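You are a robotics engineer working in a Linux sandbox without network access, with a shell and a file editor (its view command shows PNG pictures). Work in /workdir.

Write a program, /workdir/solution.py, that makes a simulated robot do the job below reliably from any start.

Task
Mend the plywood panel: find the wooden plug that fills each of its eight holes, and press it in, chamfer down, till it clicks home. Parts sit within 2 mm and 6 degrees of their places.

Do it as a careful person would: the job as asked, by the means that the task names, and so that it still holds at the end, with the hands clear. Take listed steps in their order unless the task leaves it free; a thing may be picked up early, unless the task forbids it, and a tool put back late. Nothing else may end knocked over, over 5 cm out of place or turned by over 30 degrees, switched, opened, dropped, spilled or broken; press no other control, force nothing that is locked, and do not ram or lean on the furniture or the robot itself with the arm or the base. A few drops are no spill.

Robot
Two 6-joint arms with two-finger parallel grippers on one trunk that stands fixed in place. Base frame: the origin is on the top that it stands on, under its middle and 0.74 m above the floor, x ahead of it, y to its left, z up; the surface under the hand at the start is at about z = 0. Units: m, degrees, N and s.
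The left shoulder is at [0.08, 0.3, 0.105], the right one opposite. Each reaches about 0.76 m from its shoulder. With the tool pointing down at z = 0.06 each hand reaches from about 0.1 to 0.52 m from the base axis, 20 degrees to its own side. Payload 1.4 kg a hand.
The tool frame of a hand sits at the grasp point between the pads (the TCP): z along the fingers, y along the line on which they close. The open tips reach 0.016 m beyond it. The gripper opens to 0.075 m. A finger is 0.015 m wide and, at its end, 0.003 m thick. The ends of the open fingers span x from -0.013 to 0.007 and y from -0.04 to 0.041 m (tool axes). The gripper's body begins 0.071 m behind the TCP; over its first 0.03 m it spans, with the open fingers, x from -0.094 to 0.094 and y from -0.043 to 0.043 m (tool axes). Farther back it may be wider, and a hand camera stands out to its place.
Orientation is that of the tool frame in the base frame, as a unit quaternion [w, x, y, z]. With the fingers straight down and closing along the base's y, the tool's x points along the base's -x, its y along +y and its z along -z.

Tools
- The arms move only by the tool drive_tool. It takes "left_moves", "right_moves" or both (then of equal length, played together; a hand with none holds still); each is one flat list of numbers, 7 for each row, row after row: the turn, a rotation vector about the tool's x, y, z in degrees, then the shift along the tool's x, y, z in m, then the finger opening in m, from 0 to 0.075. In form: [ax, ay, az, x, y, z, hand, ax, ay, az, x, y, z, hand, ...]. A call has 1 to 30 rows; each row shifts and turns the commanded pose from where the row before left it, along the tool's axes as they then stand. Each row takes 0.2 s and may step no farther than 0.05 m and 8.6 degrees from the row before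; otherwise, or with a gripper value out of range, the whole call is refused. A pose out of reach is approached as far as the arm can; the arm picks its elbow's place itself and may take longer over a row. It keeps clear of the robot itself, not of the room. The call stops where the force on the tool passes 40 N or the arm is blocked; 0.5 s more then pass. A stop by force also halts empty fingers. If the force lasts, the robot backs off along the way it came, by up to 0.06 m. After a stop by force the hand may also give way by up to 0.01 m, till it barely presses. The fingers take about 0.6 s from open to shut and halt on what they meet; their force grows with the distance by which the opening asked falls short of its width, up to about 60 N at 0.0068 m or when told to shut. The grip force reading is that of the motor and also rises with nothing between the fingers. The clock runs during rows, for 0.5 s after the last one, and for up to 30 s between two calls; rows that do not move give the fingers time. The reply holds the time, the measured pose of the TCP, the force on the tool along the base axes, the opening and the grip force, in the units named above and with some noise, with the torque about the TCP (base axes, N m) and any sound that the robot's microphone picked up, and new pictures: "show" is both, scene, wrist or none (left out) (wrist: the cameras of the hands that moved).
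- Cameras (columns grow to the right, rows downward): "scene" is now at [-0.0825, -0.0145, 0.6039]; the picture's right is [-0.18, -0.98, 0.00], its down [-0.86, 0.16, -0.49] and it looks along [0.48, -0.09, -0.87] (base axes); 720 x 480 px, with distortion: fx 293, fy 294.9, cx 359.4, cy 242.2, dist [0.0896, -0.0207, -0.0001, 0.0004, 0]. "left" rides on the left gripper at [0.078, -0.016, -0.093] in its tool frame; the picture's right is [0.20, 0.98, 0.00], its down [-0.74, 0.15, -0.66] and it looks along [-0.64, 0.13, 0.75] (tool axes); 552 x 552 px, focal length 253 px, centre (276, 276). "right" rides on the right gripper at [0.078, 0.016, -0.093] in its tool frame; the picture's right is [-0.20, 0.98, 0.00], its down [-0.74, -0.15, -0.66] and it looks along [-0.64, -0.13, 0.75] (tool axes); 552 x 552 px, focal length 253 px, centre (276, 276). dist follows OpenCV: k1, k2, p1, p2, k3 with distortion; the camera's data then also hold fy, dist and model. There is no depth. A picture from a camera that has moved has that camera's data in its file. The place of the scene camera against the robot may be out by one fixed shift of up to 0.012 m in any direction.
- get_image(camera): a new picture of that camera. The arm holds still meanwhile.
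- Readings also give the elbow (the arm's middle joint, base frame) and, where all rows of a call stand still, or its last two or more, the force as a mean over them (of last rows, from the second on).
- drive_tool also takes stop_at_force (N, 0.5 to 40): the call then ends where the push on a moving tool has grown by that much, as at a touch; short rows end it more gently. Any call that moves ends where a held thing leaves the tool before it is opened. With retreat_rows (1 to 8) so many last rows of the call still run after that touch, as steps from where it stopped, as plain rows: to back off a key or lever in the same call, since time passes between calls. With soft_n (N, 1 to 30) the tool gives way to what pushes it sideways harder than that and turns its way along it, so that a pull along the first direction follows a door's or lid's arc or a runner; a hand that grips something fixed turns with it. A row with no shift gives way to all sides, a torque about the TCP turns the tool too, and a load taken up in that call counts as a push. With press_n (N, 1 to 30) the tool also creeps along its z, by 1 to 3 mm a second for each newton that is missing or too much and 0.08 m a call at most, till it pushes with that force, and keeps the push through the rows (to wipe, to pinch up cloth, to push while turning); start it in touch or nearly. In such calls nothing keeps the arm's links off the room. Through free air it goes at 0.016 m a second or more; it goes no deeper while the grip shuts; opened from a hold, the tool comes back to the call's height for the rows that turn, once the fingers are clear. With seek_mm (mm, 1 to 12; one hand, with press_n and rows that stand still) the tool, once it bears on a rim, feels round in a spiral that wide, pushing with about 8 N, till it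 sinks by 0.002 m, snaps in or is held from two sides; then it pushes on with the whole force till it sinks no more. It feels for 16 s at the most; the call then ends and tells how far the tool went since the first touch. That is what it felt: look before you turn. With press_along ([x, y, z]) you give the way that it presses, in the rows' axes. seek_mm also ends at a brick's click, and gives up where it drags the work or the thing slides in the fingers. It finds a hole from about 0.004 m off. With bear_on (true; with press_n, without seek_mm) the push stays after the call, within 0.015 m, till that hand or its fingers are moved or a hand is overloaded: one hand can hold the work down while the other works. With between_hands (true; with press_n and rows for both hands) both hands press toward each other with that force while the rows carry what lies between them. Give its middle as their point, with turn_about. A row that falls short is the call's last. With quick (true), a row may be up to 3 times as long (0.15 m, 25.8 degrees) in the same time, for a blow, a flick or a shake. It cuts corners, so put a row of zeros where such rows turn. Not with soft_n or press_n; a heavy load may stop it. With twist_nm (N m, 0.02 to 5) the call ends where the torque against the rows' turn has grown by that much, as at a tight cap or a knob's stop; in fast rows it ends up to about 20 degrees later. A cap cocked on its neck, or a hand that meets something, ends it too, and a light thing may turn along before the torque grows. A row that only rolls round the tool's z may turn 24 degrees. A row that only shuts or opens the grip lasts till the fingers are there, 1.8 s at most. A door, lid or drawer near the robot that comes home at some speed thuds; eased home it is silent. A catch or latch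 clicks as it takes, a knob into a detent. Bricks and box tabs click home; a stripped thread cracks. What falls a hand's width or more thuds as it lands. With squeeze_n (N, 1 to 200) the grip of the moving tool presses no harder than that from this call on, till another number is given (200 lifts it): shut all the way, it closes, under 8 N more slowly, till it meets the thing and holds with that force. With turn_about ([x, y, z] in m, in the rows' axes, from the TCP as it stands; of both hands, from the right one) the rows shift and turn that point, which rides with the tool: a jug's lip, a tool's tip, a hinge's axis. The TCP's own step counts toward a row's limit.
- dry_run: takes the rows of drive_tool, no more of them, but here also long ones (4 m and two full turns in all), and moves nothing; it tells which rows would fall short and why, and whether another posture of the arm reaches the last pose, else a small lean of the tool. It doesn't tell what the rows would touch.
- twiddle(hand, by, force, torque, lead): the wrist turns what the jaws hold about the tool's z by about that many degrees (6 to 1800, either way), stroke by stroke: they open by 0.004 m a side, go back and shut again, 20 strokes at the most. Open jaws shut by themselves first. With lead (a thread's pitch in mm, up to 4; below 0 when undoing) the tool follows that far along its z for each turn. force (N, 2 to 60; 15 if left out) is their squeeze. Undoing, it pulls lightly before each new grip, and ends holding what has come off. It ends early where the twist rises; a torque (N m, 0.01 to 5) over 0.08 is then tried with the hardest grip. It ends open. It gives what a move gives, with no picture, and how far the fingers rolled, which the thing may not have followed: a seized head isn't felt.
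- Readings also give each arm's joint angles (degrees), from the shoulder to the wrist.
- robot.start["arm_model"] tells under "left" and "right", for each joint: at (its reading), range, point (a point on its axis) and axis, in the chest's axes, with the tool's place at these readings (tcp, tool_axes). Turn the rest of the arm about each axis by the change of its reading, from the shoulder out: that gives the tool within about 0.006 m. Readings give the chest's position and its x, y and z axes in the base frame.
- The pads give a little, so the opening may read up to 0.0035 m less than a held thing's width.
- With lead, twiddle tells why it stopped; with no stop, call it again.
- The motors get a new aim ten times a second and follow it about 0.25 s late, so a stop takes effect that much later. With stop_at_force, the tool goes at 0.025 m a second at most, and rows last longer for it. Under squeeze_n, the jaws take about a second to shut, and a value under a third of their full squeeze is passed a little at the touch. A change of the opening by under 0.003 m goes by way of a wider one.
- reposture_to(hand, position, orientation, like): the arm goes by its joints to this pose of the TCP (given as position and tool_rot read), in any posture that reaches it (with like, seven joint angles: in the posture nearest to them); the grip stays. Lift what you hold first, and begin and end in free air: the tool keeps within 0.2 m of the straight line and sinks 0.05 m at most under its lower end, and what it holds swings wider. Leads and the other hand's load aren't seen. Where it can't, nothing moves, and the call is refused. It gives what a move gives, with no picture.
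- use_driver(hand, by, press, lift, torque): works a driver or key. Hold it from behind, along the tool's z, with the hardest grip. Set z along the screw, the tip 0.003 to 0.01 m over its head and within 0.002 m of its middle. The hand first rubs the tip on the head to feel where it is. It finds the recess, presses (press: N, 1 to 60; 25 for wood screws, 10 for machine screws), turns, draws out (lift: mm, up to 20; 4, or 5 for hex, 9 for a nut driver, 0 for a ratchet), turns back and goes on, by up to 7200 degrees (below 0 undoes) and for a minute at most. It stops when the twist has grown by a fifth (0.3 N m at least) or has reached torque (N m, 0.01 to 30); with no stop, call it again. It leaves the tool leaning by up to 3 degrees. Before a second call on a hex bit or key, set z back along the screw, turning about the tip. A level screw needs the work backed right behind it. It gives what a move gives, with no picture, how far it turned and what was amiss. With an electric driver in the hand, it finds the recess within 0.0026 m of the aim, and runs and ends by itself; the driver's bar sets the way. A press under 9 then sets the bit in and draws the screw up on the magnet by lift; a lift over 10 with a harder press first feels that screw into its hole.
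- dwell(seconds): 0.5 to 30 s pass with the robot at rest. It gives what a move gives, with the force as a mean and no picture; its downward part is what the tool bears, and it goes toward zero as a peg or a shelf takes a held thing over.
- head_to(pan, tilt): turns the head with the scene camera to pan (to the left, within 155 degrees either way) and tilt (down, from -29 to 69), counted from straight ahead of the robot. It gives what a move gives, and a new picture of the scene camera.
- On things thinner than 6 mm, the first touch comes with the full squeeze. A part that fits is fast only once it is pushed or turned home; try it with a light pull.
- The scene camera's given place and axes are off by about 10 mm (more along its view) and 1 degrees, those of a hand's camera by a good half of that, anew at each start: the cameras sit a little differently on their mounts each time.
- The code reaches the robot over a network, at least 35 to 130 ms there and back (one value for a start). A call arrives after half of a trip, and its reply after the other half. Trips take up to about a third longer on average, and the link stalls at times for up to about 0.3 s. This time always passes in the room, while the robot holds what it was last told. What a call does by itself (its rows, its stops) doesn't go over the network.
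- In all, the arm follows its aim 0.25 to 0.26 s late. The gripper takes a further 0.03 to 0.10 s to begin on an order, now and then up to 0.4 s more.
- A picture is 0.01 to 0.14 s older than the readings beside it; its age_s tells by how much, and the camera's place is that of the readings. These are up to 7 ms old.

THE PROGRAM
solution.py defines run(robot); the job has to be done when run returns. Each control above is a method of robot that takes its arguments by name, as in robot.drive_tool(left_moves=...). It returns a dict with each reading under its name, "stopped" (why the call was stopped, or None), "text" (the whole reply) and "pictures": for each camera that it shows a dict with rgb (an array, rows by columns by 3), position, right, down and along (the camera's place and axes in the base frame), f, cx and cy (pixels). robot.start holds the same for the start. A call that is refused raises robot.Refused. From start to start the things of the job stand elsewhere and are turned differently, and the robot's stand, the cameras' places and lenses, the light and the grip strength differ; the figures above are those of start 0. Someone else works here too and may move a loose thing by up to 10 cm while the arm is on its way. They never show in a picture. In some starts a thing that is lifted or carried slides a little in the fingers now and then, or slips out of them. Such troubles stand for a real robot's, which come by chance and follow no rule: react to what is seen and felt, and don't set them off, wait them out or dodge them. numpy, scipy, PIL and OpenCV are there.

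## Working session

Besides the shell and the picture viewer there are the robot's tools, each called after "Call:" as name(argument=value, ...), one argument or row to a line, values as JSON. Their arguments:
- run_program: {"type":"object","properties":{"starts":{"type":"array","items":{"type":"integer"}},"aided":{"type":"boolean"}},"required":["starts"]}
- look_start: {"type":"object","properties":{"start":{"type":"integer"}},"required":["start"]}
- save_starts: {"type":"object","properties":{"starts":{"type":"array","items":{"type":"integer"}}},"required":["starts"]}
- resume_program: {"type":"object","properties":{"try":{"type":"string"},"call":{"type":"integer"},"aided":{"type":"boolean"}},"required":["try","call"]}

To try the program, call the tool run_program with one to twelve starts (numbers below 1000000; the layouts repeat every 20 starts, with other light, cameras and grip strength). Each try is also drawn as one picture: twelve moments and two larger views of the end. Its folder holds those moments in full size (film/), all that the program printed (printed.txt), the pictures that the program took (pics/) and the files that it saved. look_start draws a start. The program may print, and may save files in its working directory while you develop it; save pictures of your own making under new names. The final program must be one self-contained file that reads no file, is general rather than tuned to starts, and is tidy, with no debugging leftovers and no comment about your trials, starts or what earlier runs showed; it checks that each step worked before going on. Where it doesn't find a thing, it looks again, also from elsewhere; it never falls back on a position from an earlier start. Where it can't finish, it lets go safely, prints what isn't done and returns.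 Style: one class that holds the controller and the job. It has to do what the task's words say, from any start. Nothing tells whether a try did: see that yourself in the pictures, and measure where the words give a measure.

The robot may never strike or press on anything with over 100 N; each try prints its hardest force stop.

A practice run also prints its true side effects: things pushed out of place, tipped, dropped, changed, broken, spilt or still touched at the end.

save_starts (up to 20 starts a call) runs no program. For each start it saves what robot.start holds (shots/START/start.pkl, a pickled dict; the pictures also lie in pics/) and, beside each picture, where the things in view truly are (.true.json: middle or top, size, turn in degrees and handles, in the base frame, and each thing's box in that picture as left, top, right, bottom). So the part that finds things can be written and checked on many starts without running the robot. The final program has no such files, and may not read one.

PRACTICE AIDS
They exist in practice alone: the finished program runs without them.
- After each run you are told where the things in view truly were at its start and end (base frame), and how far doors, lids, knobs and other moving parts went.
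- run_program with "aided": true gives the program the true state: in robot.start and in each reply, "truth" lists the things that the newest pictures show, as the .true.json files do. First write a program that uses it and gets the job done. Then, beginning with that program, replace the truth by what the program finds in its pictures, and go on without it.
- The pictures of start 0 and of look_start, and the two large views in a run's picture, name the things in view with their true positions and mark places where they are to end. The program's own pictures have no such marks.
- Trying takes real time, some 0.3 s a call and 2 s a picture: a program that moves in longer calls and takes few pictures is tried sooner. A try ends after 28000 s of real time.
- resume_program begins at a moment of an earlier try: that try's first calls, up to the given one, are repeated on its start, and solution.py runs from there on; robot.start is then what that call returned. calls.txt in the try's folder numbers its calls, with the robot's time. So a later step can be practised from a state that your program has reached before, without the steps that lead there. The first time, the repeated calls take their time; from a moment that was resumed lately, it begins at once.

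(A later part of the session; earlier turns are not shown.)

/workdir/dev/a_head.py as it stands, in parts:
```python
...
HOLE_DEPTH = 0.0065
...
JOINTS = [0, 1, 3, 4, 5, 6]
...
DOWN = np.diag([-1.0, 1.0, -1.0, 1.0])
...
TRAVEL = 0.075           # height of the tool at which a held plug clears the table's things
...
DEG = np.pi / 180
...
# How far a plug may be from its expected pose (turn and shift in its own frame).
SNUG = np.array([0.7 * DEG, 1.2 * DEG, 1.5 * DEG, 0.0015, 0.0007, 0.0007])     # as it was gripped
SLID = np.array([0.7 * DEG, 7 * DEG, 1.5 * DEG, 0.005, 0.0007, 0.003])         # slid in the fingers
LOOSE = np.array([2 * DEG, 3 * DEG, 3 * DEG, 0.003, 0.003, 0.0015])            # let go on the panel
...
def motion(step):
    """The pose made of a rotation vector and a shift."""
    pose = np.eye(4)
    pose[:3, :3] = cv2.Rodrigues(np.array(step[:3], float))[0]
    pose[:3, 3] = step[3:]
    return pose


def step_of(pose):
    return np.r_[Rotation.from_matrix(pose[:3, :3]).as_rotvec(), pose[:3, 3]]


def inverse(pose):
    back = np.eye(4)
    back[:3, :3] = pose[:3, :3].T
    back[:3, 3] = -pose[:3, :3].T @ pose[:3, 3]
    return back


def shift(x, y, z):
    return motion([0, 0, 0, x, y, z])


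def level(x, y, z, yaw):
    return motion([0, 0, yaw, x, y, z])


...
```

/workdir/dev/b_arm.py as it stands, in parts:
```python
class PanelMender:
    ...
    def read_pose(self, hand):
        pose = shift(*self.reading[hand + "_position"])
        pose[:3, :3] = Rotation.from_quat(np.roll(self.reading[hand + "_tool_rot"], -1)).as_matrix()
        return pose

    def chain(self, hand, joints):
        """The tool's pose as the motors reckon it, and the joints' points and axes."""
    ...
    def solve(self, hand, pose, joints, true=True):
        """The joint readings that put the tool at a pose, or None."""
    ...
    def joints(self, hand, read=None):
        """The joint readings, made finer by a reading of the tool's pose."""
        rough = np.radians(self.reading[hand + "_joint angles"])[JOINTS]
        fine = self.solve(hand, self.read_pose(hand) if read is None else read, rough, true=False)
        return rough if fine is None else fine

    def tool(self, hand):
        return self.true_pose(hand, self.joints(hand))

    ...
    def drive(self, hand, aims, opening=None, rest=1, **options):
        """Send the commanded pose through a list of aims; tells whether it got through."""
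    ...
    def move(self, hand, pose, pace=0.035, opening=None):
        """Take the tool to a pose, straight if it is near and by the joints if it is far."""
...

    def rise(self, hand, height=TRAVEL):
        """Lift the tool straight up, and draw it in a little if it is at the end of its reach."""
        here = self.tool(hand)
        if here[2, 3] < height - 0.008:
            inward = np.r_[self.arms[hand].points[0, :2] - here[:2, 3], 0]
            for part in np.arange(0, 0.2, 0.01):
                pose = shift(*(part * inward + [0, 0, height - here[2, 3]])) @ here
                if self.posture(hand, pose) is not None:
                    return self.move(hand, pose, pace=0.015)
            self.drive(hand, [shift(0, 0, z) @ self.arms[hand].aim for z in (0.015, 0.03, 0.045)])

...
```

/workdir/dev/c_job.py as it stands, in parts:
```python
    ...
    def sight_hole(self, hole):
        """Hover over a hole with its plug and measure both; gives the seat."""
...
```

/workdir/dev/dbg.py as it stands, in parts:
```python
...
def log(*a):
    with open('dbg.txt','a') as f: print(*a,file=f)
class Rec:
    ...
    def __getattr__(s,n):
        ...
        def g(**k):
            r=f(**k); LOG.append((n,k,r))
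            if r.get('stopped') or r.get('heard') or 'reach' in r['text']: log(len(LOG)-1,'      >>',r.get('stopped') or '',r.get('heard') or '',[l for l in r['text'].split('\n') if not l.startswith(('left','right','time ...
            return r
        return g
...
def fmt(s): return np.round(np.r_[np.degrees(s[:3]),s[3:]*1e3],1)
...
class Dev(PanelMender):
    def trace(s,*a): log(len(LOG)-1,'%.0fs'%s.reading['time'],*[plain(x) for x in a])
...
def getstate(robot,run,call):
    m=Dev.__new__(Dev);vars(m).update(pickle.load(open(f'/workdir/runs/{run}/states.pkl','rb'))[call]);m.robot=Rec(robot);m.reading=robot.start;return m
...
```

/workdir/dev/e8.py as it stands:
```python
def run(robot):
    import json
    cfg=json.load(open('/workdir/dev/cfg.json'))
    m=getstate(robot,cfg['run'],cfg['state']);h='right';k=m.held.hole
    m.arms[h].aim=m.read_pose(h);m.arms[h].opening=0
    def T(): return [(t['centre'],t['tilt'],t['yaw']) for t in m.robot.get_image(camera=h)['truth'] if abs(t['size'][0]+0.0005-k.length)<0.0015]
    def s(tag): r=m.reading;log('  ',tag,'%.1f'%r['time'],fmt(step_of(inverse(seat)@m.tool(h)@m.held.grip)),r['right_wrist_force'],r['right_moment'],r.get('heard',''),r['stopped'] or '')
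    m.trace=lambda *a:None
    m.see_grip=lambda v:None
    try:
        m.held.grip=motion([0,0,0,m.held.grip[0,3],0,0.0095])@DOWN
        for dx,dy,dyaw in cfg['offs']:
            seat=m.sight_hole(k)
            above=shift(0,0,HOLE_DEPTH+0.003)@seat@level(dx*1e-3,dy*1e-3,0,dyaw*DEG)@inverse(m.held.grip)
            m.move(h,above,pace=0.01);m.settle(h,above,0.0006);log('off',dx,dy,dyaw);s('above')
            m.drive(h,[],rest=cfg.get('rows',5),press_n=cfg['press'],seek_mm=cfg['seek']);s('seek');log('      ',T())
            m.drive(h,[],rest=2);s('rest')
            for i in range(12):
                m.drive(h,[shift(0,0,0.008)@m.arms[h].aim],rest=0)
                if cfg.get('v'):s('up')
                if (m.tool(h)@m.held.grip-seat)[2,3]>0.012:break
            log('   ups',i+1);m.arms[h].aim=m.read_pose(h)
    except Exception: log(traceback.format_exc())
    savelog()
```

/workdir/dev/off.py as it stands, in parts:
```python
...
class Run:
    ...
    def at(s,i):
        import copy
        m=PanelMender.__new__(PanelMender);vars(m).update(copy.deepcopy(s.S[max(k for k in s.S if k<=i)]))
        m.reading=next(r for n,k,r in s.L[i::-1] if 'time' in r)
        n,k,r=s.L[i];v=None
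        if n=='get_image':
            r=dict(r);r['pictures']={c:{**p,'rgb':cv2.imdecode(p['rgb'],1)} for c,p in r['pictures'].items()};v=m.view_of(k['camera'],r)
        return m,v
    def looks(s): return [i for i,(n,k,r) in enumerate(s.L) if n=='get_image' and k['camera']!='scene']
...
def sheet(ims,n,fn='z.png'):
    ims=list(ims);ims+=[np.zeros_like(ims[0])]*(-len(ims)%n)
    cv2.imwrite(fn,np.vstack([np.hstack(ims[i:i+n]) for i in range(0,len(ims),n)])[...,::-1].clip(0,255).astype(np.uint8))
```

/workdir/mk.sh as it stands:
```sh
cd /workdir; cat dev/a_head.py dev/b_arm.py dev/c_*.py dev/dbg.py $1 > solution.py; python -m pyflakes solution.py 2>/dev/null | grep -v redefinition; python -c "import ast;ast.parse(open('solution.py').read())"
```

```bash
cd /workdir; cut -c1-330 runs/014_start1/dbg.txt
```

```text
         truth [([0.409, -0.224, 0.057], 0, -93.0)] [ 0.4223 -0.225   0.065 ]
off 0 0 0
   above 752.1 [-0.1  0.  -0.3  0.6 -0.1  8.9] [-3.7, -1.3, -1.6] [0.0, -0.06, -0.03]  
8       >> stopped in row 5 (right hand): it sank and bears again, or is held from two sides; the commanded pose is now the measured one snap ['the right tool went since the first touch: [-0.0006, -0.0005, -0.0051]', 'stopped in row 5 (right hand): it sank and bears again, or is held from two sides; the commanded pose is now the
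   seek 759.8 [-0.9 -1.7 -0.2 -0.4  0.3 -0.5] [0.2, 0.5, 0.3] [-0.05, 0.16, -0.02] snap stopped in row 5 (right hand): it sank and bears again, or is held from two sides; the commanded pose is now the measured one
       [([0.408, -0.221, 0.026], 2, -93.0)]
   rest 760.9 [-0.9 -1.7 -0.2 -0.3  0.2 -0.5] [0.4, 0.7, 0.7] [0.01, -0.01, 0.0]  
   up 761.6 [-0.9 -1.4 -0.2 -1.   0.7  0. ] [-4.8, -0.7, -6.2] [-0.02, 0.02, 0.01]  
   up 762.5 [-0.8 -1.1 -0.2 -1.2  0.4  2.1] [-5.0, -1.9, -7.9] [-0.03, 0.0, -0.01]  
13       >>  pop 
   up 763.2 [-0.9 -1.6 -0.2 -0.1  0.1 20.1] [-5.1, -0.3, -2.2] [0.02, -0.1, 0.02] pop 
   ups 3
         truth [([0.408, -0.221, 0.061], 1, -92.0)] [ 0.4206 -0.2229  0.0683]
off 2 0 0
   above 770.0 [ 0.2  0.1 -0.2  2.6 -0.5  8.8] [1.4, 0.2, -0.5] [-0.03, -0.02, 0.02]  
   seek 787.6 [ 0.2 -0.7 -0.9  2.7 -1.   4.8] [-6.0, -0.4, 7.3] [0.06, -0.24, 0.06]  
       [([0.411, -0.22, 0.032], 2, -93.0)]
   rest 788.8 [ 0.2 -0.7 -1.1  2.7 -1.3  4.9] [-2.6, 0.3, 7.9] [-0.02, -0.19, 0.0]  
   up 789.6 [ 0.4 -0.7 -0.4  2.5 -1.3  5.1] [-1.0, 0.8, 6.5] [-0.08, -0.23, -0.06]  
   up 790.4 [ 0.4 -0.6 -0.4  2.4 -1.4  5.8] [-5.8, -1.5, 0.8] [0.04, -0.06, -0.06]  
   up 791.1 [ 0.1 -0.6 -0.2  4.3 -1.  10.8] [-6.0, -1.6, -1.9] [0.08, -0.02, 0.01]  
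   up 791.9 [ 0.1 -0.2 -0.2  4.5 -2.3 16.4] [-3.1, -0.4, -0.9] [0.0, -0.03, -0.01]  
   ups 4
         truth [([0.408, -0.222, 0.053], 1, -92.0)] [ 0.4212 -0.2242  0.0609]
off -2 1 0
   above 799.0 [-0.1 -0.2  0.2 -2.1  1.9 10.2] [5.0, 0.6, -0.3] [0.01, 0.01, -0.03]  
   seek 817.0 [-0.3 -1.  -0.3 -2.2  0.   5.3] [-0.8, 1.0, 9.9] [0.12, 0.12, 0.03]  
       [([0.406, -0.222, 0.032], 1, -92.0)]
   rest 818.1 [-0.3 -1.  -0.3 -2.3  0.1  5.3] [-0.8, -0.8, 9.2] [0.07, 0.08, 0.01]  
   up 819.1 [-0.3 -1.  -0.2 -2.2 -0.4  5.7] [0.1, -0.1, 5.6] [0.0, 0.01, -0.06]  
   up 819.9 [-0.2 -0.4 -0.1 -2.3 -0.   5.9] [-5.2, -1.0, -0.6] [0.02, 0.02, -0.03]  
   up 820.6 [-0.3 -0.9  0.   0.2 -0.4 10.9] [-4.2, -0.8, -0.1] [0.03, -0.02, -0.05]  
   up 821.4 [-0.3 -0.6  0.1 -0.1 -0.3 16.8] [-3.4, -1.2, -1.2] [0.05, -0.05, 0.0]  
   ups 4
         truth [([0.409, -0.221, 0.056], 1, -92.0)] [ 0.4224 -0.2241  0.0631]
off 0 3 0
   above 828.4 [-0.1  0.   0.1  0.1  3.1  9.3] [-0.4, -0.4, -0.7] [0.02, -0.01, 0.0]  
52       >> stopped in row 5 (right hand): it sank and bears again, or is held from two sides; the commanded pose is now the measured one snap ['the right tool went since the first touch: [-0.0004, -0.0013, -0.0065]', 'stopped in row 5 (right hand): it sank and bears again, or is held from two sides; the commanded pose is now th
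   seek 834.0 [-0.8 -1.6  0.   0.3  1.7 -0.7] [0.6, 1.0, -0.6] [-0.02, 0.15, 0.0] snap stopped in row 5 (right hand): it sank and bears again, or is held from two sides; the commanded pose is now the measured one
       [([0.408, -0.221, 0.025], 1, -92.0)]
   rest 835.0 [-0.8 -1.6  0.   0.4  1.8 -0.8] [-1.7, 0.1, 0.8] [-0.01, 0.01, -0.02]  
   up 835.8 [-0.8 -1.3  0.2 -0.5  1.9 -0.2] [-3.7, -0.5, -5.0] [-0.06, 0.06, -0.02]  
   up 836.6 [-0.6 -0.6  0.2 -0.4  1.9  1.5] [-3.8, -2.3, -6.3] [-0.05, 0.01, -0.02]  
57       >>  pop 
   up 837.4 [-0.7 -1.3  0.2  1.9  1.8 17.6] [0.3, 0.1, -1.2] [0.0, -0.08, 0.01] pop 
   ups 3
```

```bash
cd /workdir; sed -i 's/^    savelog()$//' dev/e8.py
python - <<'E'
s=open('/workdir/dev/dbg.py').read()
s=s.replace("""r.get('stopped') or '',r.get('heard') or '',[l for l in r['text'].split('\\n') if not l.startswith(('left','right','time','chest','head ','heard'))] or '')""",
"""(r.get('stopped') or '')[:110],r.get('heard') or '',[l[:150] for l in r['text'].split('\\n') if not l.startswith(('left','right','time','chest','head ','heard','stopped'))] or '')""")
open('/workdir/dev/dbg.py','w').write(s)
s=open('/workdir/dev/e8.py').read()
s=s.replace(",r['stopped'] or '')",")").replace("m.drive(h,[],rest=2);s('rest')","")
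open('/workdir/dev/e8.py','w').write(s)
E
echo '{"run":"013_start1","state":429,"press":20,"seek":10,"v":0,"offs":[[2,0,0],[-2,1,0],[3,0,0],[-3,-2,0],[0,-4,0],[4,2,0],[0,0,0]]}' > dev/cfg.json; sh mk.sh dev/e8.py
```

```text
(no output)
```

Call:
resume_program(
  try="013_start1",
  call=429,
  aided=true,
)

```text
start 1: the program ran to its end; ended at 894 s after 86 calls; force stops 0; side effects: plug round xl is still touched; picture: runs/015_start1/film.png
truly, at the start (base frame, m): plywood panel middle [0.364, -0.284, 0.012], turned -95.0 degrees; medium round plug middle [0.345, -0.627, 0.012], turned -96.0 degrees; small boat plug middle [0.213, 0.048, 0.012], turned -108.0 degrees; tiny round plug middle [0.218, 0.138, 0.012], turned -94.0 degrees; large oval plug middle [0.141, 0.123, 0.012], turned -86.0 degrees; small oval plug middle [0.339, -0.724, 0.012], turned -131.0 degrees; large round plug middle [0.289, 0.125, 0.012], turned -94.0 degrees; large boat plug middle [0.267, -0.674, 0.012], turned -84.0 degrees; small round plug middle [0.14, 0.028, 0.012], turned -94.0 degrees; plug tray middle [0.214, 0.078, 0.006], turned -94.0 degrees; sound board middle [0.666, 0.054, 0.036], turned -90.0 degrees; sound board middle [0.67, 0.051, 0.012], turned -89.0 degrees; plug tray middle [0.339, -0.682, 0.006], turned -96.0 degrees
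truly, at the end (base frame, m): plywood panel middle [0.364, -0.285, 0.012], turned -95.0 degrees; medium round plug middle [0.326, -0.123, 0.025], turned 37.0 degrees; small boat plug middle [0.298, -0.227, 0.025], turned -95.0 degrees; tiny round plug middle [0.323, -0.322, 0.025], turned 92.0 degrees; small oval plug middle [0.339, -0.724, 0.012], turned -131.0 degrees; large round plug middle [0.408, -0.221, 0.043], turned -92.0 degrees; large boat plug middle [0.285, -0.631, 0.012], turned -59.0 degrees; plug tray middle [0.214, 0.078, 0.006], turned -94.0 degrees; sound board middle [0.666, 0.054, 0.036], turned -90.0 degrees; sound board middle [0.67, 0.051, 0.012], turned -89.0 degrees; sealed glue tub middle [0.66, 0.7, 0.062], turned -105.0 degrees
```

```bash
cd /workdir; grep -v truth $(ls -d runs/* | tail -1)/dbg.txt | cut -c1-230
```

```text
off 2 0 0
   above 752.1 [-0.3  0.1  0.1  2.6  0.2  8.9] [1.1, 0.2, 0.1] [0.01, 0.07, 0.02] 
8       >> stopped in row 5 (right hand): it sank and bears again, or is held from two sides; the commanded pose is now t snap ['the right tool went since the first touch: [-0.0005, -0.0004, -0.0054]']
   seek 757.3 [-0.6 -1.5 -0.1  0.1  0.6 -1.1] [1.0, -0.6, 1.0] [-0.07, 0.13, 0.0] snap
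       [([0.408, -0.221, 0.025], 2, -93.0)]
12       >>  pop 
   ups 3
off -2 1 0
   above 763.4 [-0.3 -0.1 -0.  -2.   1.4  9.9] [-4.7, -1.5, -0.4] [0.0, -0.07, 0.0] 
17       >> stopped in row 5 (right hand): it sank and bears again, or is held from two sides; the commanded pose is now t snap ['the right tool went since the first touch: [-0.0004, 0.0, -0.0051]']
   seek 768.2 [-0.7 -1.8  0.1 -0.8  0.6 -0.8] [-0.5, -0.4, -0.9] [-0.07, 0.15, 0.0] snap
       [([0.408, -0.221, 0.025], 2, -92.0)]
21       >>  pop 
   ups 3
off 3 0 0
   above 775.2 [ 0.1 -0.  -0.1  2.8 -0.1 10. ] [-0.6, 0.3, 0.1] [-0.06, 0.03, -0.02] 
   seek 792.8 [ 0.2 -2.9 -0.1  1.8  0.   4.9] [2.6, 0.7, 8.8] [-0.01, -0.27, 0.07] 
       [([0.41, -0.221, 0.032], 4, -92.0)]
   ups 4
off -3 -2 0
   above 803.2 [ 0.1  0.1  0.  -3.1 -1.9  9.5] [-2.6, -0.4, -2.5] [-0.07, -0.07, -0.06] 
   seek 821.0 [ 0.4 -4.   0.  -3.6 -2.9  5.9] [1.9, 1.3, 9.3] [0.06, -0.03, 0.04] 
       [([0.407, -0.225, 0.033], 3, -92.0)]
   ups 4
off 0 -4 0
   above 831.0 [-0.1  0.1 -0.   1.4 -5.   8.7] [1.0, 0.1, 0.4] [0.0, -0.02, -0.07] 
   seek 848.5 [-1.7 -2.3  0.7  0.8 -2.9  5.2] [1.8, -0.7, 8.7] [-0.1, -0.07, 0.07] 
       [([0.411, -0.225, 0.032], 3, -91.0)]
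   ups 4
off 4 2 0
   above 858.6 [ 0.1 -0.1  0.2  5.   2.7  8.3] [2.3, 0.0, 0.0] [0.04, 0.0, -0.04] 
   seek 876.2 [ 0.6 -2.   0.5  3.8  1.   4.9] [4.0, 1.6, 11.3] [0.13, -0.07, 0.04] 
       [([0.411, -0.218, 0.032], 3, -91.0)]
   ups 3
off 0 0 0
   above 885.4 [-0.1  0.4  0.  -0.6  0.1  8.2] [-0.4, -0.9, 0.0] [0.04, 0.0, 0.0] 
82       >> stopped in row 5 (right hand): it sank and bears again, or is held from two sides; the commanded pose is now t snap ['the right tool went since the first touch: [-0.0015, 0.0012, -0.0067]']
   seek 891.8 [-0.7 -0.6 -0.2 -0.3  1.2 -1.2] [0.0, -0.4, 0.2] [0.0, 0.21, -0.01] snap
       [([0.408, -0.221, 0.025], 1, -92.0)]
85       >>  pop 
   ups 3
```

```bash
cd /workdir; cat > dev/e9.py <<'E'
def run(robot):
    m=getstate(robot,'013_start1',429);h='right';k=m.held.hole
    m.arms[h].aim=m.read_pose(h);m.arms[h].opening=0
    try:
        m.drive(h,[shift(0,0,0.02)@m.arms[h].aim])
        q0=m.solve(h,m.arms[h].aim,m.joints(h),true=False)
        seq=list(range(1,7))+list(range(5,-7,-1))+list(range(-5,7))+[0,3,0,-3,0,-6,6,-6,0]
        for s in seq:
            q=q0+s*np.array([0.15,0.15,0.2,0.3,0.3,0.3])*DEG
            m.drive(h,[m.chain(h,q)[0]],rest=0)
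            r=m.reading;now=m.joints(h);p,pts,ax=m.chain(h,now)
            J=np.r_[ax.T,np.cross(ax,p[:3,3]-pts).T]
            log(s,np.round((now-q0)/DEG,2),np.round((q-now)/DEG,2),np.round(J.T@np.r_[r['right_moment'],r['right_wrist_force']],2))
        log(np.round(J,3),m.reading['right_joint angles'])
    except Exception: log(traceback.format_exc())
E
sh mk.sh dev/e9.py
```

```text
(no output)
```

Call:
resume_program(
  try="013_start1",
  call=429,
)

```text
start 1: the program ran to its end; ended at 776 s after 38 calls; force stops 0; side effects: plug round xl is still touched; picture: runs/016_start1/film.png
truly, at the start (base frame, m): plywood panel middle [0.364, -0.284, 0.012], turned -95.0 degrees; medium round plug middle [0.345, -0.627, 0.012], turned -96.0 degrees; small boat plug middle [0.213, 0.048, 0.012], turned -108.0 degrees; tiny round plug middle [0.218, 0.138, 0.012], turned -94.0 degrees; large oval plug middle [0.141, 0.123, 0.012], turned -86.0 degrees; small oval plug middle [0.339, -0.724, 0.012], turned -131.0 degrees; large round plug middle [0.289, 0.125, 0.012], turned -94.0 degrees; large boat plug middle [0.267, -0.674, 0.012], turned -84.0 degrees; small round plug middle [0.14, 0.028, 0.012], turned -94.0 degrees; plug tray middle [0.214, 0.078, 0.006], turned -94.0 degrees; sound board middle [0.666, 0.054, 0.036], turned -90.0 degrees; sound board middle [0.67, 0.051, 0.012], turned -89.0 degrees; plug tray middle [0.339, -0.682, 0.006], turned -96.0 degrees
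truly, at the end (base frame, m): plywood panel middle [0.364, -0.284, 0.012], turned -95.0 degrees; medium round plug middle [0.325, -0.123, 0.025], turned 37.0 degrees; small boat plug middle [0.297, -0.227, 0.025], turned -95.0 degrees; tiny round plug middle [0.322, -0.322, 0.025], turned 92.0 degrees; small oval plug middle [0.339, -0.724, 0.012], turned -131.0 degrees; large round plug middle [0.421, -0.222, 0.079], turned -92.0 degrees; large boat plug middle [0.285, -0.631, 0.012], turned -59.0 degrees; sound board middle [0.666, 0.054, 0.036], turned -90.0 degrees; plug tray middle [0.214, 0.078, 0.006], turned -94.0 degrees; sound board middle [0.67, 0.051, 0.012], turned -89.0 degrees; sealed glue tub middle [0.66, 0.7, 0.062], turned -105.0 degrees
```

```bash
cd /workdir; grep -v truth $(ls -d runs/* | tail -1)/dbg.txt | cut -c1-230
```

```text
1 [-0.15 -0.29  0.4   0.    0.    0.1 ] [ 0.3   0.44 -0.2   0.3   0.3   0.2 ] [ 0.07 -0.24 -0.92 -0.77 -0.03 -0.03]
2 [ 0.14 -0.27  0.88 -0.16  0.22  0.15] [ 0.16  0.57 -0.48  0.76  0.38  0.45] [ 0.11 -0.42 -0.56 -0.26 -0.02 -0.05]
3 [ 0.15 -0.11  0.67  0.69  0.33  0.26] [ 0.3   0.56 -0.07  0.21  0.57  0.64] [-0.18  0.24  0.5   0.32  0.04  0.  ]
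4 [ 0.46 -0.19  0.97  0.58  0.87  0.71] [ 0.14  0.79 -0.17  0.62  0.33  0.49] [ 0.06 -0.62 -1.11 -0.65  0.02 -0.1 ]
5 [ 0.59 -0.11  1.23  0.82  1.19  0.86] [ 0.16  0.86 -0.23  0.68  0.31  0.64] [-0.06 -0.32 -0.31 -0.08 -0.01 -0.04]
6 [ 0.68 -0.08  1.46  1.02  1.38  1.44] [ 0.22  0.98 -0.26  0.78  0.42  0.36] [ 0.05 -0.33 -0.23  0.   -0.02 -0.02]
5 [0.55 0.31 1.2  1.35 1.29 1.16] [ 0.2   0.44 -0.2   0.15  0.21  0.34] [-0.09  0.71  1.42  0.89 -0.04  0.08]
4 [0.44 0.19 1.19 0.9  1.08 0.93] [ 0.16  0.41 -0.39  0.3   0.12  0.27] [ 0.43 -0.57 -1.72 -1.28 -0.11 -0.01]
3 [0.47 0.27 0.92 0.86 0.86 0.83] [-0.02  0.18 -0.32  0.04  0.04  0.07] [ 0.04 -0.24  0.01  0.21  0.01  0.02]
2 [0.36 0.16 0.78 0.53 0.55 0.27] [-0.06  0.14 -0.38  0.07  0.05  0.33] [ 0.12  0.24  0.2   0.05 -0.04  0.07]
1 [0.24 0.28 0.25 0.61 0.33 0.25] [-0.09 -0.13 -0.05 -0.31 -0.03  0.05] [-0.01  0.64  0.89  0.46  0.03  0.03]
0 [0.13 0.06 0.11 0.17 0.22 0.14] [-0.13 -0.06 -0.11 -0.17 -0.22 -0.14] [ 0.23  0.99  1.63  0.96 -0.15  0.09]
-1 [-0.05 -0.16  0.11 -0.18 -0.21 -0.53] [-0.1   0.01 -0.31 -0.12 -0.09  0.23] [ 0.37  0.48  0.57  0.24 -0.21  0.11]
-2 [-0.2  -0.39 -0.13 -0.61 -0.55 -0.65] [-0.1   0.09 -0.27  0.01 -0.05  0.05] [ 0.02  0.29 -0.01 -0.24  0.03 -0.01]
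-3 [-0.34 -0.35 -0.64 -0.59 -0.78 -0.79] [-0.11 -0.1   0.04 -0.31 -0.12 -0.11] [ 0.33  0.32  0.35  0.11 -0.12  0.08]
-4 [-0.62 -0.41 -0.74 -0.96 -1.34 -1.54] [ 0.02 -0.19 -0.06 -0.24  0.14  0.34] [-0.02  0.33  0.38  0.16  0.02  0.02]
-5 [-0.66 -0.79 -0.81 -1.43 -1.48 -1.56] [-0.09  0.04 -0.19 -0.07 -0.02  0.06] [-0.02 -0.5  -1.47 -1.14  0.08 -0.11]
-6 [-0.91 -0.65 -1.35 -1.33 -1.94 -2.28] [ 0.01 -0.25  0.15 -0.47  0.14  0.48] [-0.05  0.01 -0.01 -0.01  0.    0.08]
-5 [-0.74 -1.   -0.81 -1.79 -1.61 -1.75] [-0.01  0.25 -0.19  0.29  0.11  0.25] [-0.06 -0.33 -1.05 -0.86  0.06 -0.05]
-4 [-0.68 -1.01 -0.71 -1.64 -1.49 -1.69] [ 0.08  0.41 -0.09  0.44  0.29  0.49] [ 0.33  0.04 -0.18 -0.26 -0.16 -0.03]
-3 [-0.6  -0.87 -0.59 -1.34 -1.48 -1.51] [ 0.15  0.42 -0.01  0.44  0.58  0.61] [-0.07  0.44  0.85  0.56 -0.   -0.01]
-2 [-0.49 -0.85 -0.53 -0.98 -1.13 -1.29] [0.19 0.55 0.13 0.38 0.53 0.69] [ 0.08 -0.03 -0.32 -0.36 -0.03 -0.04]
-1 [-0.46 -0.87 -0.18 -0.88 -0.9  -0.79] [ 0.31  0.72 -0.02  0.58  0.6   0.49] [-0.02 -0.62 -1.73 -1.31  0.01 -0.1 ]
0 [-0.21 -0.46 -0.24 -0.21 -0.44 -0.66] [0.21 0.46 0.24 0.21 0.44 0.66] [-0.37  0.    0.45  0.48  0.12 -0.02]
1 [-0.03 -0.5   0.25 -0.21 -0.33 -0.37] [ 0.18  0.65 -0.05  0.51  0.63  0.67] [ 0.37 -0.35 -0.67 -0.45 -0.15  0.01]
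2 [ 0.09 -0.37  0.31  0.16  0.11  0.09] [0.21 0.67 0.09 0.44 0.49 0.51] [-0.22  0.01  0.1   0.05  0.13 -0.05]
3 [ 0.2  -0.32  0.74  0.26  0.34  0.09] [ 0.25  0.77 -0.14  0.64  0.56  0.81] [-0.32  0.08  0.06  0.01  0.12 -0.09]
4 [ 0.37 -0.08  0.71  0.73  0.75  0.87] [0.23 0.68 0.09 0.47 0.45 0.33] [-0.07  0.02  0.02 -0.    0.   -0.05]
5 [0.57 0.08 1.   1.09 1.17 1.2 ] [0.18 0.67 0.   0.41 0.33 0.3 ] [ 0.22  0.65  1.72  1.24 -0.18  0.06]
6 [0.72 0.37 0.99 1.38 1.5  1.23] [0.18 0.53 0.21 0.42 0.3  0.57] [-0.39  0.49  1.35  0.98  0.1  -0.05]
0 [ 0.24  0.16  0.2   0.09  0.23 -0.22] [-0.24 -0.16 -0.2  -0.09 -0.23  0.22] [ 0.26  0.65  1.59  1.16 -0.07  0.1 ]
3 [0.26 0.05 0.42 0.44 0.55 0.28] [0.19 0.4  0.18 0.46 0.35 0.62] [ 0.07 -0.72 -1.1  -0.6   0.   -0.03]
0 [-0.06  0.13  0.09  0.24 -0.1  -0.18] [ 0.06 -0.13 -0.09 -0.24  0.1   0.18] [ 0.26  0.68  1.67  1.22 -0.15  0.12]
-3 [-0.34 -0.43 -0.27 -0.99 -0.78 -1.15] [-0.11 -0.02 -0.33  0.09 -0.12  0.25] [-0.14  0.63  0.61  0.22  0.07  0.03]
0 [-0.24 -0.39 -0.2  -0.43 -0.55 -0.69] [0.24 0.39 0.2  0.43 0.55 0.69] [ 0.21 -0.24 -0.87 -0.74 -0.09 -0.02]
-6 [-0.88 -0.48 -1.31 -1.44 -1.94 -1.9 ] [-0.02 -0.42  0.11 -0.36  0.14  0.1 ] [ 0.37  1.18  1.25  0.46 -0.14  0.15]
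Traceback (most recent call last):
  File "solution.py", line 1197, in run
    m.drive(h,[m.chain(h,q)[0]],rest=0)
    ~~~~~~~^^^^^^^^^^^^^^^^^^^^^^^^^^^^
  File "solution.py", line 490, in drive
    self.reading = self.robot.drive_tool(**moves, **options)
                   ~~~~~~~~~~~~~~~~~~~~~^^^^^^^^^^^^^^^^^^^^
  File "solution.py", line 1149, in g
    r=f(**k); LOG.append((n,k,r))
Refused: row 1 steps farther than a row can; nothing moved
```

```bash
cd /workdir; cat > dev/e9.py <<'E'
def run(robot):
    m=getstate(robot,'013_start1',429);h='right';k=m.held.hole
    m.arms[h].aim=m.read_pose(h);m.arms[h].opening=0
    try:
        m.drive(h,[shift(0,0,0.02)@m.arms[h].aim])
        A=m.arms[h].aim
        def s(tag): r=m.reading;log(tag,'%.1f'%r['time'],np.round((m.read_pose(h)-A)[:3,3]*1e3,1),fmt(step_of(m.read_pose(h)@inverse(A)))[:3],np.array(r['right_joint angles'])[JOINTS],r['right_wrist_force'])
        for p in [(0,0,0),(2,0,0),(2,2,0),(0,0,0),(0,0,-2),(0,0,-4),(0,0,-6),(0,0,-8)]:
            m.drive(h,[shift(*np.array(p)*1e-3)@A],rest=0);s(p)
            for t in (0.5,0.5,3):
                m.reading=m.robot.dwell(seconds=t);s('      ')
    except Exception: log(traceback.format_exc())
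E
sh mk.sh dev/e9.py
```

```text
(no output)
```

Call:
resume_program(
  try="013_start1",
  call=429,
)

```text
start 1: the program ran to its end; ended at 800 s after 33 calls; force stops 0; side effects: plug round xl is still touched; picture: runs/017_start1/film.png
truly, at the start (base frame, m): plywood panel middle [0.364, -0.284, 0.012], turned -95.0 degrees; medium round plug middle [0.345, -0.627, 0.012], turned -96.0 degrees; small boat plug middle [0.213, 0.048, 0.012], turned -108.0 degrees; tiny round plug middle [0.218, 0.138, 0.012], turned -94.0 degrees; large oval plug middle [0.141, 0.123, 0.012], turned -86.0 degrees; small oval plug middle [0.339, -0.724, 0.012], turned -131.0 degrees; large round plug middle [0.289, 0.125, 0.012], turned -94.0 degrees; large boat plug middle [0.267, -0.674, 0.012], turned -84.0 degrees; small round plug middle [0.14, 0.028, 0.012], turned -94.0 degrees; plug tray middle [0.214, 0.078, 0.006], turned -94.0 degrees; sound board middle [0.666, 0.054, 0.036], turned -90.0 degrees; sound board middle [0.67, 0.051, 0.012], turned -89.0 degrees; plug tray middle [0.339, -0.682, 0.006], turned -96.0 degrees
truly, at the end (base frame, m): plywood panel middle [0.364, -0.284, 0.012], turned -95.0 degrees; medium round plug middle [0.325, -0.123, 0.025], turned 37.0 degrees; small boat plug middle [0.297, -0.227, 0.025], turned -95.0 degrees; tiny round plug middle [0.322, -0.322, 0.025], turned 92.0 degrees; small oval plug middle [0.339, -0.724, 0.012], turned -131.0 degrees; large round plug middle [0.409, -0.223, 0.067], turned -93.0 degrees; large boat plug middle [0.285, -0.631, 0.012], turned -59.0 degrees; plug tray middle [0.214, 0.078, 0.006], turned -94.0 degrees; sound board middle [0.666, 0.054, 0.036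], turned -90.0 degrees; sound board middle [0.67, 0.051, 0.012], turned -89.0 degrees; sealed glue tub middle [0.66, 0.7, 0.062], turned -105.0 degrees
```

```bash
cd /workdir; grep -v truth $(ls -d runs/* | tail -1)/dbg.txt | cut -c1-230
```

```text
(0, 0, 0) 748.1 [ 0.2  0.2 -0.6] [ 0.1 -0.3 -0. ] [ 12.8  33.6  70.1  80.8  88.6 -13.8] [-1.2, -0.4, -0.9]
       749.2 [ 0.2  0.3 -0.5] [ 0.1 -0.3 -0. ] [ 12.8  33.6  70.1  80.8  88.6 -13.8] [-1.5, -0.2, -1.1]
       750.3 [ 0.4  0.  -0.5] [ 0.1 -0.3 -0. ] [ 12.8  33.6  70.1  80.8  88.6 -13.8] [-1.2, -0.1, -1.0]
       753.9 [ 0.4  0.  -0.4] [ 0.1 -0.3 -0. ] [ 12.8  33.6  70.1  80.8  88.6 -13.8] [-1.1, 0.7, -1.6]
(2, 0, 0) 754.7 [1.4 0.2 1.5] [ 0.2 -0.5 -0. ] [ 12.7  33.6  69.5  81.2  88.6 -13.8] [-4.3, -0.7, -1.5]
       755.8 [1.6 0.3 1.5] [ 0.2 -0.5 -0. ] [ 12.7  33.6  69.5  81.1  88.6 -13.8] [-3.0, 0.2, -1.5]
       756.8 [1.6 0.3 1.5] [ 0.3 -0.6 -0. ] [ 12.7  33.6  69.5  81.1  88.6 -13.8] [-2.1, -0.9, -1.6]
       760.4 [1.7 0.3 1.6] [ 0.3 -0.6 -0. ] [ 12.7  33.6  69.4  81.1  88.6 -13.8] [-2.1, 0.1, -1.1]
(2, 2, 0) 761.2 [2.3 1.5 1.9] [ 0.2 -0.7  0.1] [ 12.9  33.7  69.2  81.2  88.6 -13.8] [-3.0, -0.8, -1.2]
       762.3 [2.4 1.4 1.9] [ 0.2 -0.8  0.1] [ 12.9  33.7  69.2  81.2  88.6 -13.8] [-2.6, -0.5, -0.9]
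       763.4 [2.4 1.4 1.9] [ 0.2 -0.8  0.1] [ 12.9  33.7  69.2  81.2  88.6 -13.8] [-2.8, -0.7, -0.9]
       767.0 [2.5 1.5 2. ] [ 0.2 -0.8  0.1] [ 12.9  33.7  69.1  81.2  88.6 -13.8] [-2.7, -0.6, -1.4]
(0, 0, 0) 767.8 [2.7 0.5 1.8] [ 0.2 -0.8  0.1] [ 12.8  33.7  69.3  81.1  88.6 -13.9] [1.2, 0.2, 0.7]
       768.8 [2.6 0.4 1.8] [ 0.2 -0.8  0.1] [ 12.8  33.7  69.3  81.1  88.6 -13.8] [1.0, 0.8, 0.6]
       769.9 [2.6 0.4 1.8] [ 0.2 -0.8  0.1] [ 12.8  33.7  69.3  81.1  88.6 -13.8] [1.0, 0.2, -0.4]
       773.6 [2.5 0.4 1.7] [ 0.2 -0.7  0.1] [ 12.8  33.7  69.3  81.1  88.6 -13.8] [1.2, -0.2, -0.6]
(0, 0, -2) 774.4 [ 0.4  0.4 -0.4] [ 0.2 -0.2  0.1] [ 12.8  33.7  69.9  81.   88.6 -13.8] [-0.3, -0.5, -0.5]
       775.5 [ 0.2  0.2 -0.8] [ 0.2 -0.2  0.1] [ 12.8  33.6  70.   80.9  88.6 -13.8] [0.9, 0.0, -0.1]
       776.6 [ 0.2  0.2 -0.8] [ 0.2 -0.2  0.1] [ 12.8  33.6  70.   80.9  88.6 -13.8] [2.2, 0.3, -0.2]
       780.1 [ 0.2  0.2 -0.8] [ 0.2 -0.2  0.1] [ 12.8  33.6  70.1  80.9  88.6 -13.8] [2.1, 0.4, 0.3]
(0, 0, -4) 780.9 [ 0.2  0.1 -2.2] [ 0.2 -0.2  0.1] [ 12.8  33.6  70.4  80.6  88.6 -13.8] [1.3, -0.1, 0.3]
       782.0 [ 0.2  0.1 -2.2] [ 0.1 -0.1  0.1] [ 12.8  33.6  70.4  80.6  88.6 -13.8] [1.3, 0.3, 0.2]
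       783.1 [ 0.2  0.1 -2.2] [ 0.1 -0.1  0.1] [ 12.8  33.6  70.5  80.6  88.6 -13.8] [2.0, 0.2, 0.6]
       786.7 [ 0.1  0.1 -2.3] [ 0.1 -0.1  0.1] [ 12.8  33.6  70.5  80.6  88.6 -13.9] [0.9, -0.3, 0.4]
(0, 0, -6) 787.5 [ 0.7  0.2 -4.3] [ 0.1 -0.3  0.1] [ 12.8  33.6  70.8  80.1  88.6 -13.9] [1.2, -0.2, 0.0]
       788.5 [ 0.7  0.2 -4.2] [ 0.1 -0.3  0.1] [ 12.8  33.6  70.8  80.1  88.6 -13.9] [0.7, 0.7, 0.4]
       789.7 [ 0.6  0.2 -4.2] [ 0.1 -0.3  0.1] [ 12.8  33.6  70.8  80.1  88.6 -13.9] [0.4, 0.1, 0.5]
       793.3 [ 0.6  0.1 -4.3] [ 0.1 -0.3  0.1] [ 12.8  33.6  70.8  80.1  88.6 -13.9] [0.0, 0.3, 0.3]
(0, 0, -8) 794.1 [ 0.2  0.1 -5.8] [ 0.1 -0.2  0.1] [ 12.8  33.6  71.2  79.7  88.6 -13.9] [0.7, -0.3, 0.9]
       795.2 [ 0.2  0.1 -5.8] [ 0.2 -0.2  0.1] [ 12.8  33.6  71.2  79.7  88.6 -13.9] [0.2, 0.2, -0.6]
       796.3 [ 0.2  0.1 -5.8] [ 0.2 -0.2  0.1] [ 12.8  33.6  71.2  79.7  88.6 -13.9] [1.7, 1.0, 0.6]
       799.8 [ 0.1  0.1 -5.8] [ 0.2 -0.2  0.1] [ 12.8  33.6  71.3  79.7  88.6 -13.9] [1.0, 0.8, 1.6]
```

```bash
cd /workdir; python - <<'E'
s=open('dev/b_arm.py').read()
s=s.replace('''    def rise(self, hand, height=TRAVEL):''','''    def land(self, hand, pose, heights):
        """Lower the tool toward a pose in steps that steer it against the joints' friction."""
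        most = np.repeat([3 * DEG, 0.008], 3)
        for height in heights:
            goal = self.chain(hand, self.solve(hand, shift(0, 0, height) @ pose, self.joints(hand)))[0]
            miss = step_of(inverse(self.read_pose(hand)) @ goal)
            self.drive(hand, [self.arms[hand].aim @ motion(np.clip(0.8 * miss, -most, most))], rest=0)
            self.trace('    land', height, step_of(inverse(pose @ DOWN) @ self.tool(hand) @ DOWN))

    def rise(self, hand, height=TRAVEL):''')
open('dev/b_arm.py','w').write(s)
s=open('dev/a_head.py').read()
s=s.replace("SNUG = np.array([0.7 * DEG, 1.2 * DEG, 1.5 * DEG, 0.0015, 0.0007, 0.0007])","SNUG = np.array([0.05 * DEG, 0.1 * DEG, 1.5 * DEG, 0.0015, 0.0007, 0.0001])")
s=s.replace("SLID = np.array([0.7 * DEG, 7 * DEG,","SLID = np.array([0.05 * DEG, 7 * DEG,")
open('dev/a_head.py','w').write(s)
E
cat > dev/e8.py <<'E'
def run(robot):
    import json
    cfg=json.load(open('/workdir/dev/cfg.json'))
    m=getstate(robot,cfg['run'],cfg['state']);h='right';k=m.held.hole
    m.arms[h].aim=m.read_pose(h);m.arms[h].opening=0
    def T(): return [(t['centre'],t['tilt'],t['yaw']) for t in m.robot.get_image(camera=h)['truth'] if abs(t['size'][0]+0.0005-k.length)<0.0015]
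    def s(tag): r=m.reading;log('  ',tag,'%.1f'%r['time'],fmt(step_of(inverse(seat)@m.tool(h)@m.held.grip)),r['right_wrist_force'],r['right_moment'],r.get('heard',''))
    try:
        g=m.held.grip;log(fmt(step_of(inverse(DOWN)@g)))
        m.held.grip=motion([0,0,0,g[0,3],0,cfg.get('z',0.0095)])@DOWN
        for dx,dy,dyaw in cfg['offs']:
            log('off',dx,dy,dyaw)
            seat=m.sight_hole(k)
            rim=shift(0,0,HOLE_DEPTH)@seat@level(dx*1e-3,dy*1e-3,0,dyaw*DEG)@inverse(m.held.grip)
            m.move(h,shift(0,0,0.012)@rim,pace=0.01);m.land(h,rim,np.array([9,6,3.5,1.5,0,-2])*1e-3);s('landed')
            m.drive(h,[],rest=2,press_n=cfg['press'],seek_mm=cfg['seek']);s('seek');log('      ',T())
            m.drive(h,[shift(0,0,0.008*i)@m.arms[h].aim for i in range(1,6)],rest=0);m.arms[h].aim=m.read_pose(h)
    except Exception: log(traceback.format_exc())
E
echo '{"run":"013_start1","state":181,"press":20,"seek":6,"offs":[[0,0,0],[0,0,0],[1.5,0,0],[-1.5,0,0],[0,1.5,0],[0,-1.5,0],[0,0,2],[0,0,-2]]}' > dev/cfg.json; sh mk.sh dev/e8.py
```

```text
(no output)
```

Call:
resume_program(
  try="013_start1",
  call=181,
  aided=true,
)

```text
start 1: the program ran to its end; ended at 468 s after 97 calls; force stops 0; side effects: plug boat l is still touched; picture: runs/018_start1/film.png
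truly, at the start (base frame, m): plywood panel middle [0.364, -0.284, 0.012], turned -95.0 degrees; medium round plug middle [0.345, -0.627, 0.012], turned -96.0 degrees; small boat plug middle [0.213, 0.048, 0.012], turned -108.0 degrees; tiny round plug middle [0.218, 0.138, 0.012], turned -94.0 degrees; large oval plug middle [0.141, 0.123, 0.012], turned -86.0 degrees; small oval plug middle [0.339, -0.724, 0.012], turned -131.0 degrees; large round plug middle [0.289, 0.125, 0.012], turned -94.0 degrees; large boat plug middle [0.267, -0.674, 0.012], turned -84.0 degrees; small round plug middle [0.14, 0.028, 0.012], turned -94.0 degrees; plug tray middle [0.214, 0.078, 0.006], turned -94.0 degrees; sound board middle [0.666, 0.054, 0.036], turned -90.0 degrees; sound board middle [0.67, 0.051, 0.012], turned -89.0 degrees; plug tray middle [0.339, -0.682, 0.006], turned -96.0 degrees
truly, at the end (base frame, m): plywood panel middle [0.363, -0.285, 0.012], turned -95.0 degrees; medium round plug middle [0.345, -0.627, 0.012], turned -96.0 degrees; small boat plug middle [0.297, -0.227, 0.025], turned -96.0 degrees; tiny round plug middle [0.218, 0.138, 0.012], turned -94.0 degrees; large oval plug middle [0.285, -0.437, 0.026], turned 86.0 degrees; small oval plug middle [0.339, -0.724, 0.012], turned -131.0 degrees; large round plug middle [0.289, 0.125, 0.012], turned -94.0 degrees; large boat plug middle [0.419, -0.346, 0.06], turned -96.0 degrees; small round plug middle [0.382, -0.436, 0.025], turned 156.0 degrees; plug tray middle [0.339, -0.682, 0.006], turned -96.0 degrees; plug tray middle [0.214, 0.078, 0.006], turned -94.0 degrees; sealed glue tub middle [0.66, 0.7, 0.062], turned -105.0 degrees
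```

```bash
cd /workdir; grep -v truth $(ls -d runs/* | tail -1)/dbg.txt | cut -c1-150 | awk '/off/{n++} n<=2 || !/ land /' | grep -v '>>'
```

```text
[ 0.7 -0.2  0.   1.4 -0.8 -9.4]
off 0 0 0
2 329s grip [ 0.  -0.  -1.8  0.3 -0.5  0. ] 0.86 [ 0.   0.1 -1.9  0.1 -0.5  0.5] 0.86
2 329s panel [ 0.1  0.1 -0.  -0.5 -1.   0.3] 0.99 159 0.97 30
4 332s     land 0.009 [-0.  -0.1 -0.1  0.  -0.5 10.5]
5 332s     land 0.006 [ 0.2 -0.1 -0.1  0.1  0.9  8.8]
6 333s     land 0.0035 [ 0.1  0.  -0.1  0.1 -0.1  5.3]
7 334s     land 0.0015 [ 0.2 -0.1  0.   0.4  0.1  1.7]
8 335s     land 0.0 [ 0.1  0.4  0.3 -0.1 -0.5 -0.3]
9 336s     land -0.002 [-0.3  0.3 -0.1  0.3 -0.3 -1.4]
   landed 335.7 [-0.3  0.3 -0.1  0.3 -0.3  5.1] [2.0, 0.5, 1.0] [-0.04, 0.01, -0.04] 
   seek 339.6 [ 1.2  0.4  0.2 -1.2  0.1 -1.9] [0.1, 0.2, 0.5] [-0.09, 0.22, 0.02] snap
       [([0.421, -0.345, 0.025], 1, -95.0)]
off 0 0 0
14 342s grip [ 0. -0.  0.  0. -0.  0.] 0.75 [ 0.  -0.  -0.  -0.2 -0.   0.6] 0.84
14 342s panel [ 0.1  0.1  0.  -0.1 -0.1  0.6] 0.99 158 0.97 29
16 345s     land 0.009 [ 0.2  0.1  0.  -0.4  0.4  9.7]
17 346s     land 0.006 [ 0.1 -0.  -0.1  0.3 -0.8  6.4]
18 346s     land 0.0035 [ 0.1 -0.  -0.1  0.2 -0.5  4.9]
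19 347s     land 0.0015 [-0.3  0.  -0.1 -0.1 -0.6  1.5]
20 348s     land 0.0 [-0.2  0.1  0.  -0.3  0.5  0.4]
21 349s     land -0.002 [ 0.2  0.2 -0.1  0.5  1.1 -1.3]
   landed 348.7 [ 0.1  0.2 -0.1  0.4  1.2  5.2] [5.4, -0.7, 1.8] [-0.05, 0.06, -0.07] 
   seek 356.3 [ 0.8  1.1  0.4 -0.7  0.1 -1.9] [0.2, 1.1, -0.6] [-0.1, 0.08, 0.01] snap
       [([0.421, -0.346, 0.025], 1, -95.0)]
off 1.5 0 0
26 359s grip [ 0.  -0.   0.3 -0.1  0.   0.1] 0.75 [ 0.  -0.3  0.1 -0.3  0.   0.6] 0.85
26 359s panel [ 0.1  0.   0.1 -0.9 -0.1  0.1] 1.0 154 1.0 26
   landed 365.4 [ 0.2  0.2 -0.   0.3  0.2  6. ] [0.7, 0.0, 1.4] [0.04, 0.09, 0.02] 
   seek 369.1 [ 1.8  0.2  0.1 -0.2 -0.  -1.4] [0.1, -0.3, 0.1] [-0.02, 0.13, 0.08] snap
       [([0.421, -0.346, 0.025], 2, -95.0)]
off -1.5 0 0
38 372s grip [ 0. -0.  0. -0. -0.  0.] 0.8 [ 0.  -0.3 -0.  -0.2 -0.   0.4] 0.78
38 372s panel [-0.   0.   0.   0.   0.1  0. ] 1.0 158 1.0 28
   landed 378.2 [ 0.1  0.  -0.2 -1.1  0.2  5.7] [0.6, -1.4, 1.9] [0.03, 0.04, 0.01] 
   seek 395.6 [ 3.8 -1.2 -0.3 -0.3 -0.5  1.1] [1.5, -4.5, 9.5] [0.03, -0.03, 0.11] 
       [([0.42, -0.346, 0.028], 6, -94.0)]
off 0 1.5 0
51 399s grip [ 0.  -0.  -0.3 -4.1  1.   0. ] 0.56 [ 0.   7.   1.  -0.2  0.   1.6] 0.87
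51 399s panel [ 0.   0.1 -0.2  1.4 -0.1  0.4] 0.99 161 0.96 25
   landed 405.8 [-0.2 -0.  -0.  -0.1  1.4  5.5] [-0.2, -0.5, 2.5] [-0.11, 0.0, -0.02] 
   seek 420.2 [ 1.9  3.3  0.7 -0.8  0.1  0.4] [-0.4, -0.5, 0.2] [0.22, 0.1, 0.05] snap
       [([0.421, -0.345, 0.026], 3, -94.0)]
off 0 -1.5 0
63 423s grip [-0.  -0.   1.1 -0.6  0.5  0. ] 0.54 [ 0.  -4.4  0.1 -0.3 -0.   0.2] 0.87
63 423s panel [ 0.  -0.1  0.2 -0.6 -0.1  0.4] 1.0 151 1.0 36
   landed 429.4 [ 0.2  0.3  0.1 -0.1 -0.9  6. ] [4.6, -1.2, 2.4] [-0.04, 0.02, -0.03] 
   seek 433.1 [ 2.2  0.8  0.  -0.4  0.2  0.3] [0.2, 0.1, -0.1] [0.06, 0.17, 0.04] snap
       [([0.421, -0.346, 0.026], 2, -95.0)]
off 0 0 2
75 436s grip [ 0.  -0.   0.  -0.   0.1 -0. ] 0.92 [ 0.  -0.6  0.   0.3  0.  -0.5] 0.9
75 436s panel [ 0.  -0.  -0.  -0.3 -0.   0.1] 1.0 153 1.0 31
   landed 442.3 [-0.   0.1  2.2 -0.9  0.1  7.1] [-1.6, 0.0, -0.1] [0.0, -0.07, -0.01] 
   seek 453.5 [-0.4  1.9  0.3 -0.4  0.8 -0.2] [-0.5, 1.4, -0.6] [0.04, -0.01, 0.02] snap
       [([0.421, -0.346, 0.025], 0, -95.0)]
off 0 0 -2
87 456s grip [ 0.  -0.1 -0.1 -0.1  0.1  0. ] 0.78 [ 0.  -1.6 -0.1  0.3 -0.1 -0.7] 0.85
87 456s panel [ 0.  -0.   0.  -0.   0.   0.4] 1.0 153 1.0 32
   landed 462.6 [ 0.   0.1 -2.1 -0.8  0.5  6.9] [-1.0, 0.8, 2.0] [-0.04, -0.03, -0.03] 
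   seek 466.4 [ 1.8  0.9 -0.5 -1.2  0.2  0.3] [-0.1, 0.0, -1.4] [0.05, 0.14, 0.11] snap
       [([0.42, -0.346, 0.026], 2, -96.0)]
```

```bash
cd /workdir
grep -v truth runs/013_start1/dbg.txt | awk '$1>=625 && $1<=660' | cut -c1-150 | head -20
cat > dev/t12.py <<'E'
exec(open('dev/off.py').read())
R=Run('013')
L=[i for i in R.looks() if 625<i<650];print(L)
sheet([cv2.resize(R.at(i)[1].rgb[:400],None,fx=0.9,fy=0.9) for i in L[:6]],3)
E
python dev/t12.py
```

```text
625 1106s ===== oval hole of 47 by 21 mm 3
627 1108s loose [ 3.2 -0.9  2.3  0.9 -0.3  0.3] 0.9452
627 1108s plan right True 1.6283 [ 0.4574 -0.1424  0.034 ] 86.7556
632 1113s down [-0.1  0.   0.   0.7 -0.5  0.8]
633 1114s shut 0.0193 0.0208
635 1116s grip [-0.4  0.4 -0.6  0.1 -0.2  1.4] 0.94 [-0.5  0.9 -0.7 -0.2 -0.1  2. ] 0.92
637 1117s grip [-0.4  0.3 -0.1 -0.3  0.1  0.4] 0.9 [-0.4  0.5 -0.1 -0.4  0.1  0.6] 0.9
637 1117s panel [ 0.1  0.1 -0.1  0.2  0.1  0.2] 0.96 122 0.87 30
642 1122s    in [ 0.1  0.2 -0.1  0.1  0.1  8.2] [-2.1, -2.3, -1.1] False
643 1124s    in [-0.3 -0.1 -0.3  0.3 -0.5  3. ] [4.1, 2.5, 5.3] False
644 1129s    in [-0.7 -0.7  0.3 -0.6 -0.6  3.2] [-2.0, 0.1, 2.4] False
645 1134s    in [-1.  -1.2  0.7 -1.  -0.4  2.8] [-1.0, -0.1, 1.2] False
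646 1138s    in [-1.2 -2.   1.  -1.  -0.2  2.7] [-2.3, -1.2, 1.4] False
646 1138s    in [-1.2 -2.   1.  -1.  -0.2  2.7] [-2.3, -1.2, 1.4] False
649 1141s grip [-0.4 -0.4  0.1 -0.2 -0.2  0.3] 0.94 [-0.4 -0.3  0.1 -0.2 -0.2  0.4] 0.94
649 1141s panel [ 0.1  0.   0.2 -1.4 -0.8  0.1] 0.98 129 0.94 33
654 1146s    in [ 0.1  0.1 -0.   0.4  0.3  8.5] [-0.7, -0.4, -0.5] False
655 1149s    in [-0.6  0.   0.1 -0.4 -0.6  4.2] [2.6, 1.3, 4.8] False
656 1153s    in [-0.8 -0.4  0.5 -1.8 -1.5  4.3] [-2.7, -0.6, 1.5] False
657 1158s    in [-1.2 -0.9  0.9 -2.3 -1.5  4.3] [-1.8, 0.1, 2.4] False
[627, 635, 637, 649]
```

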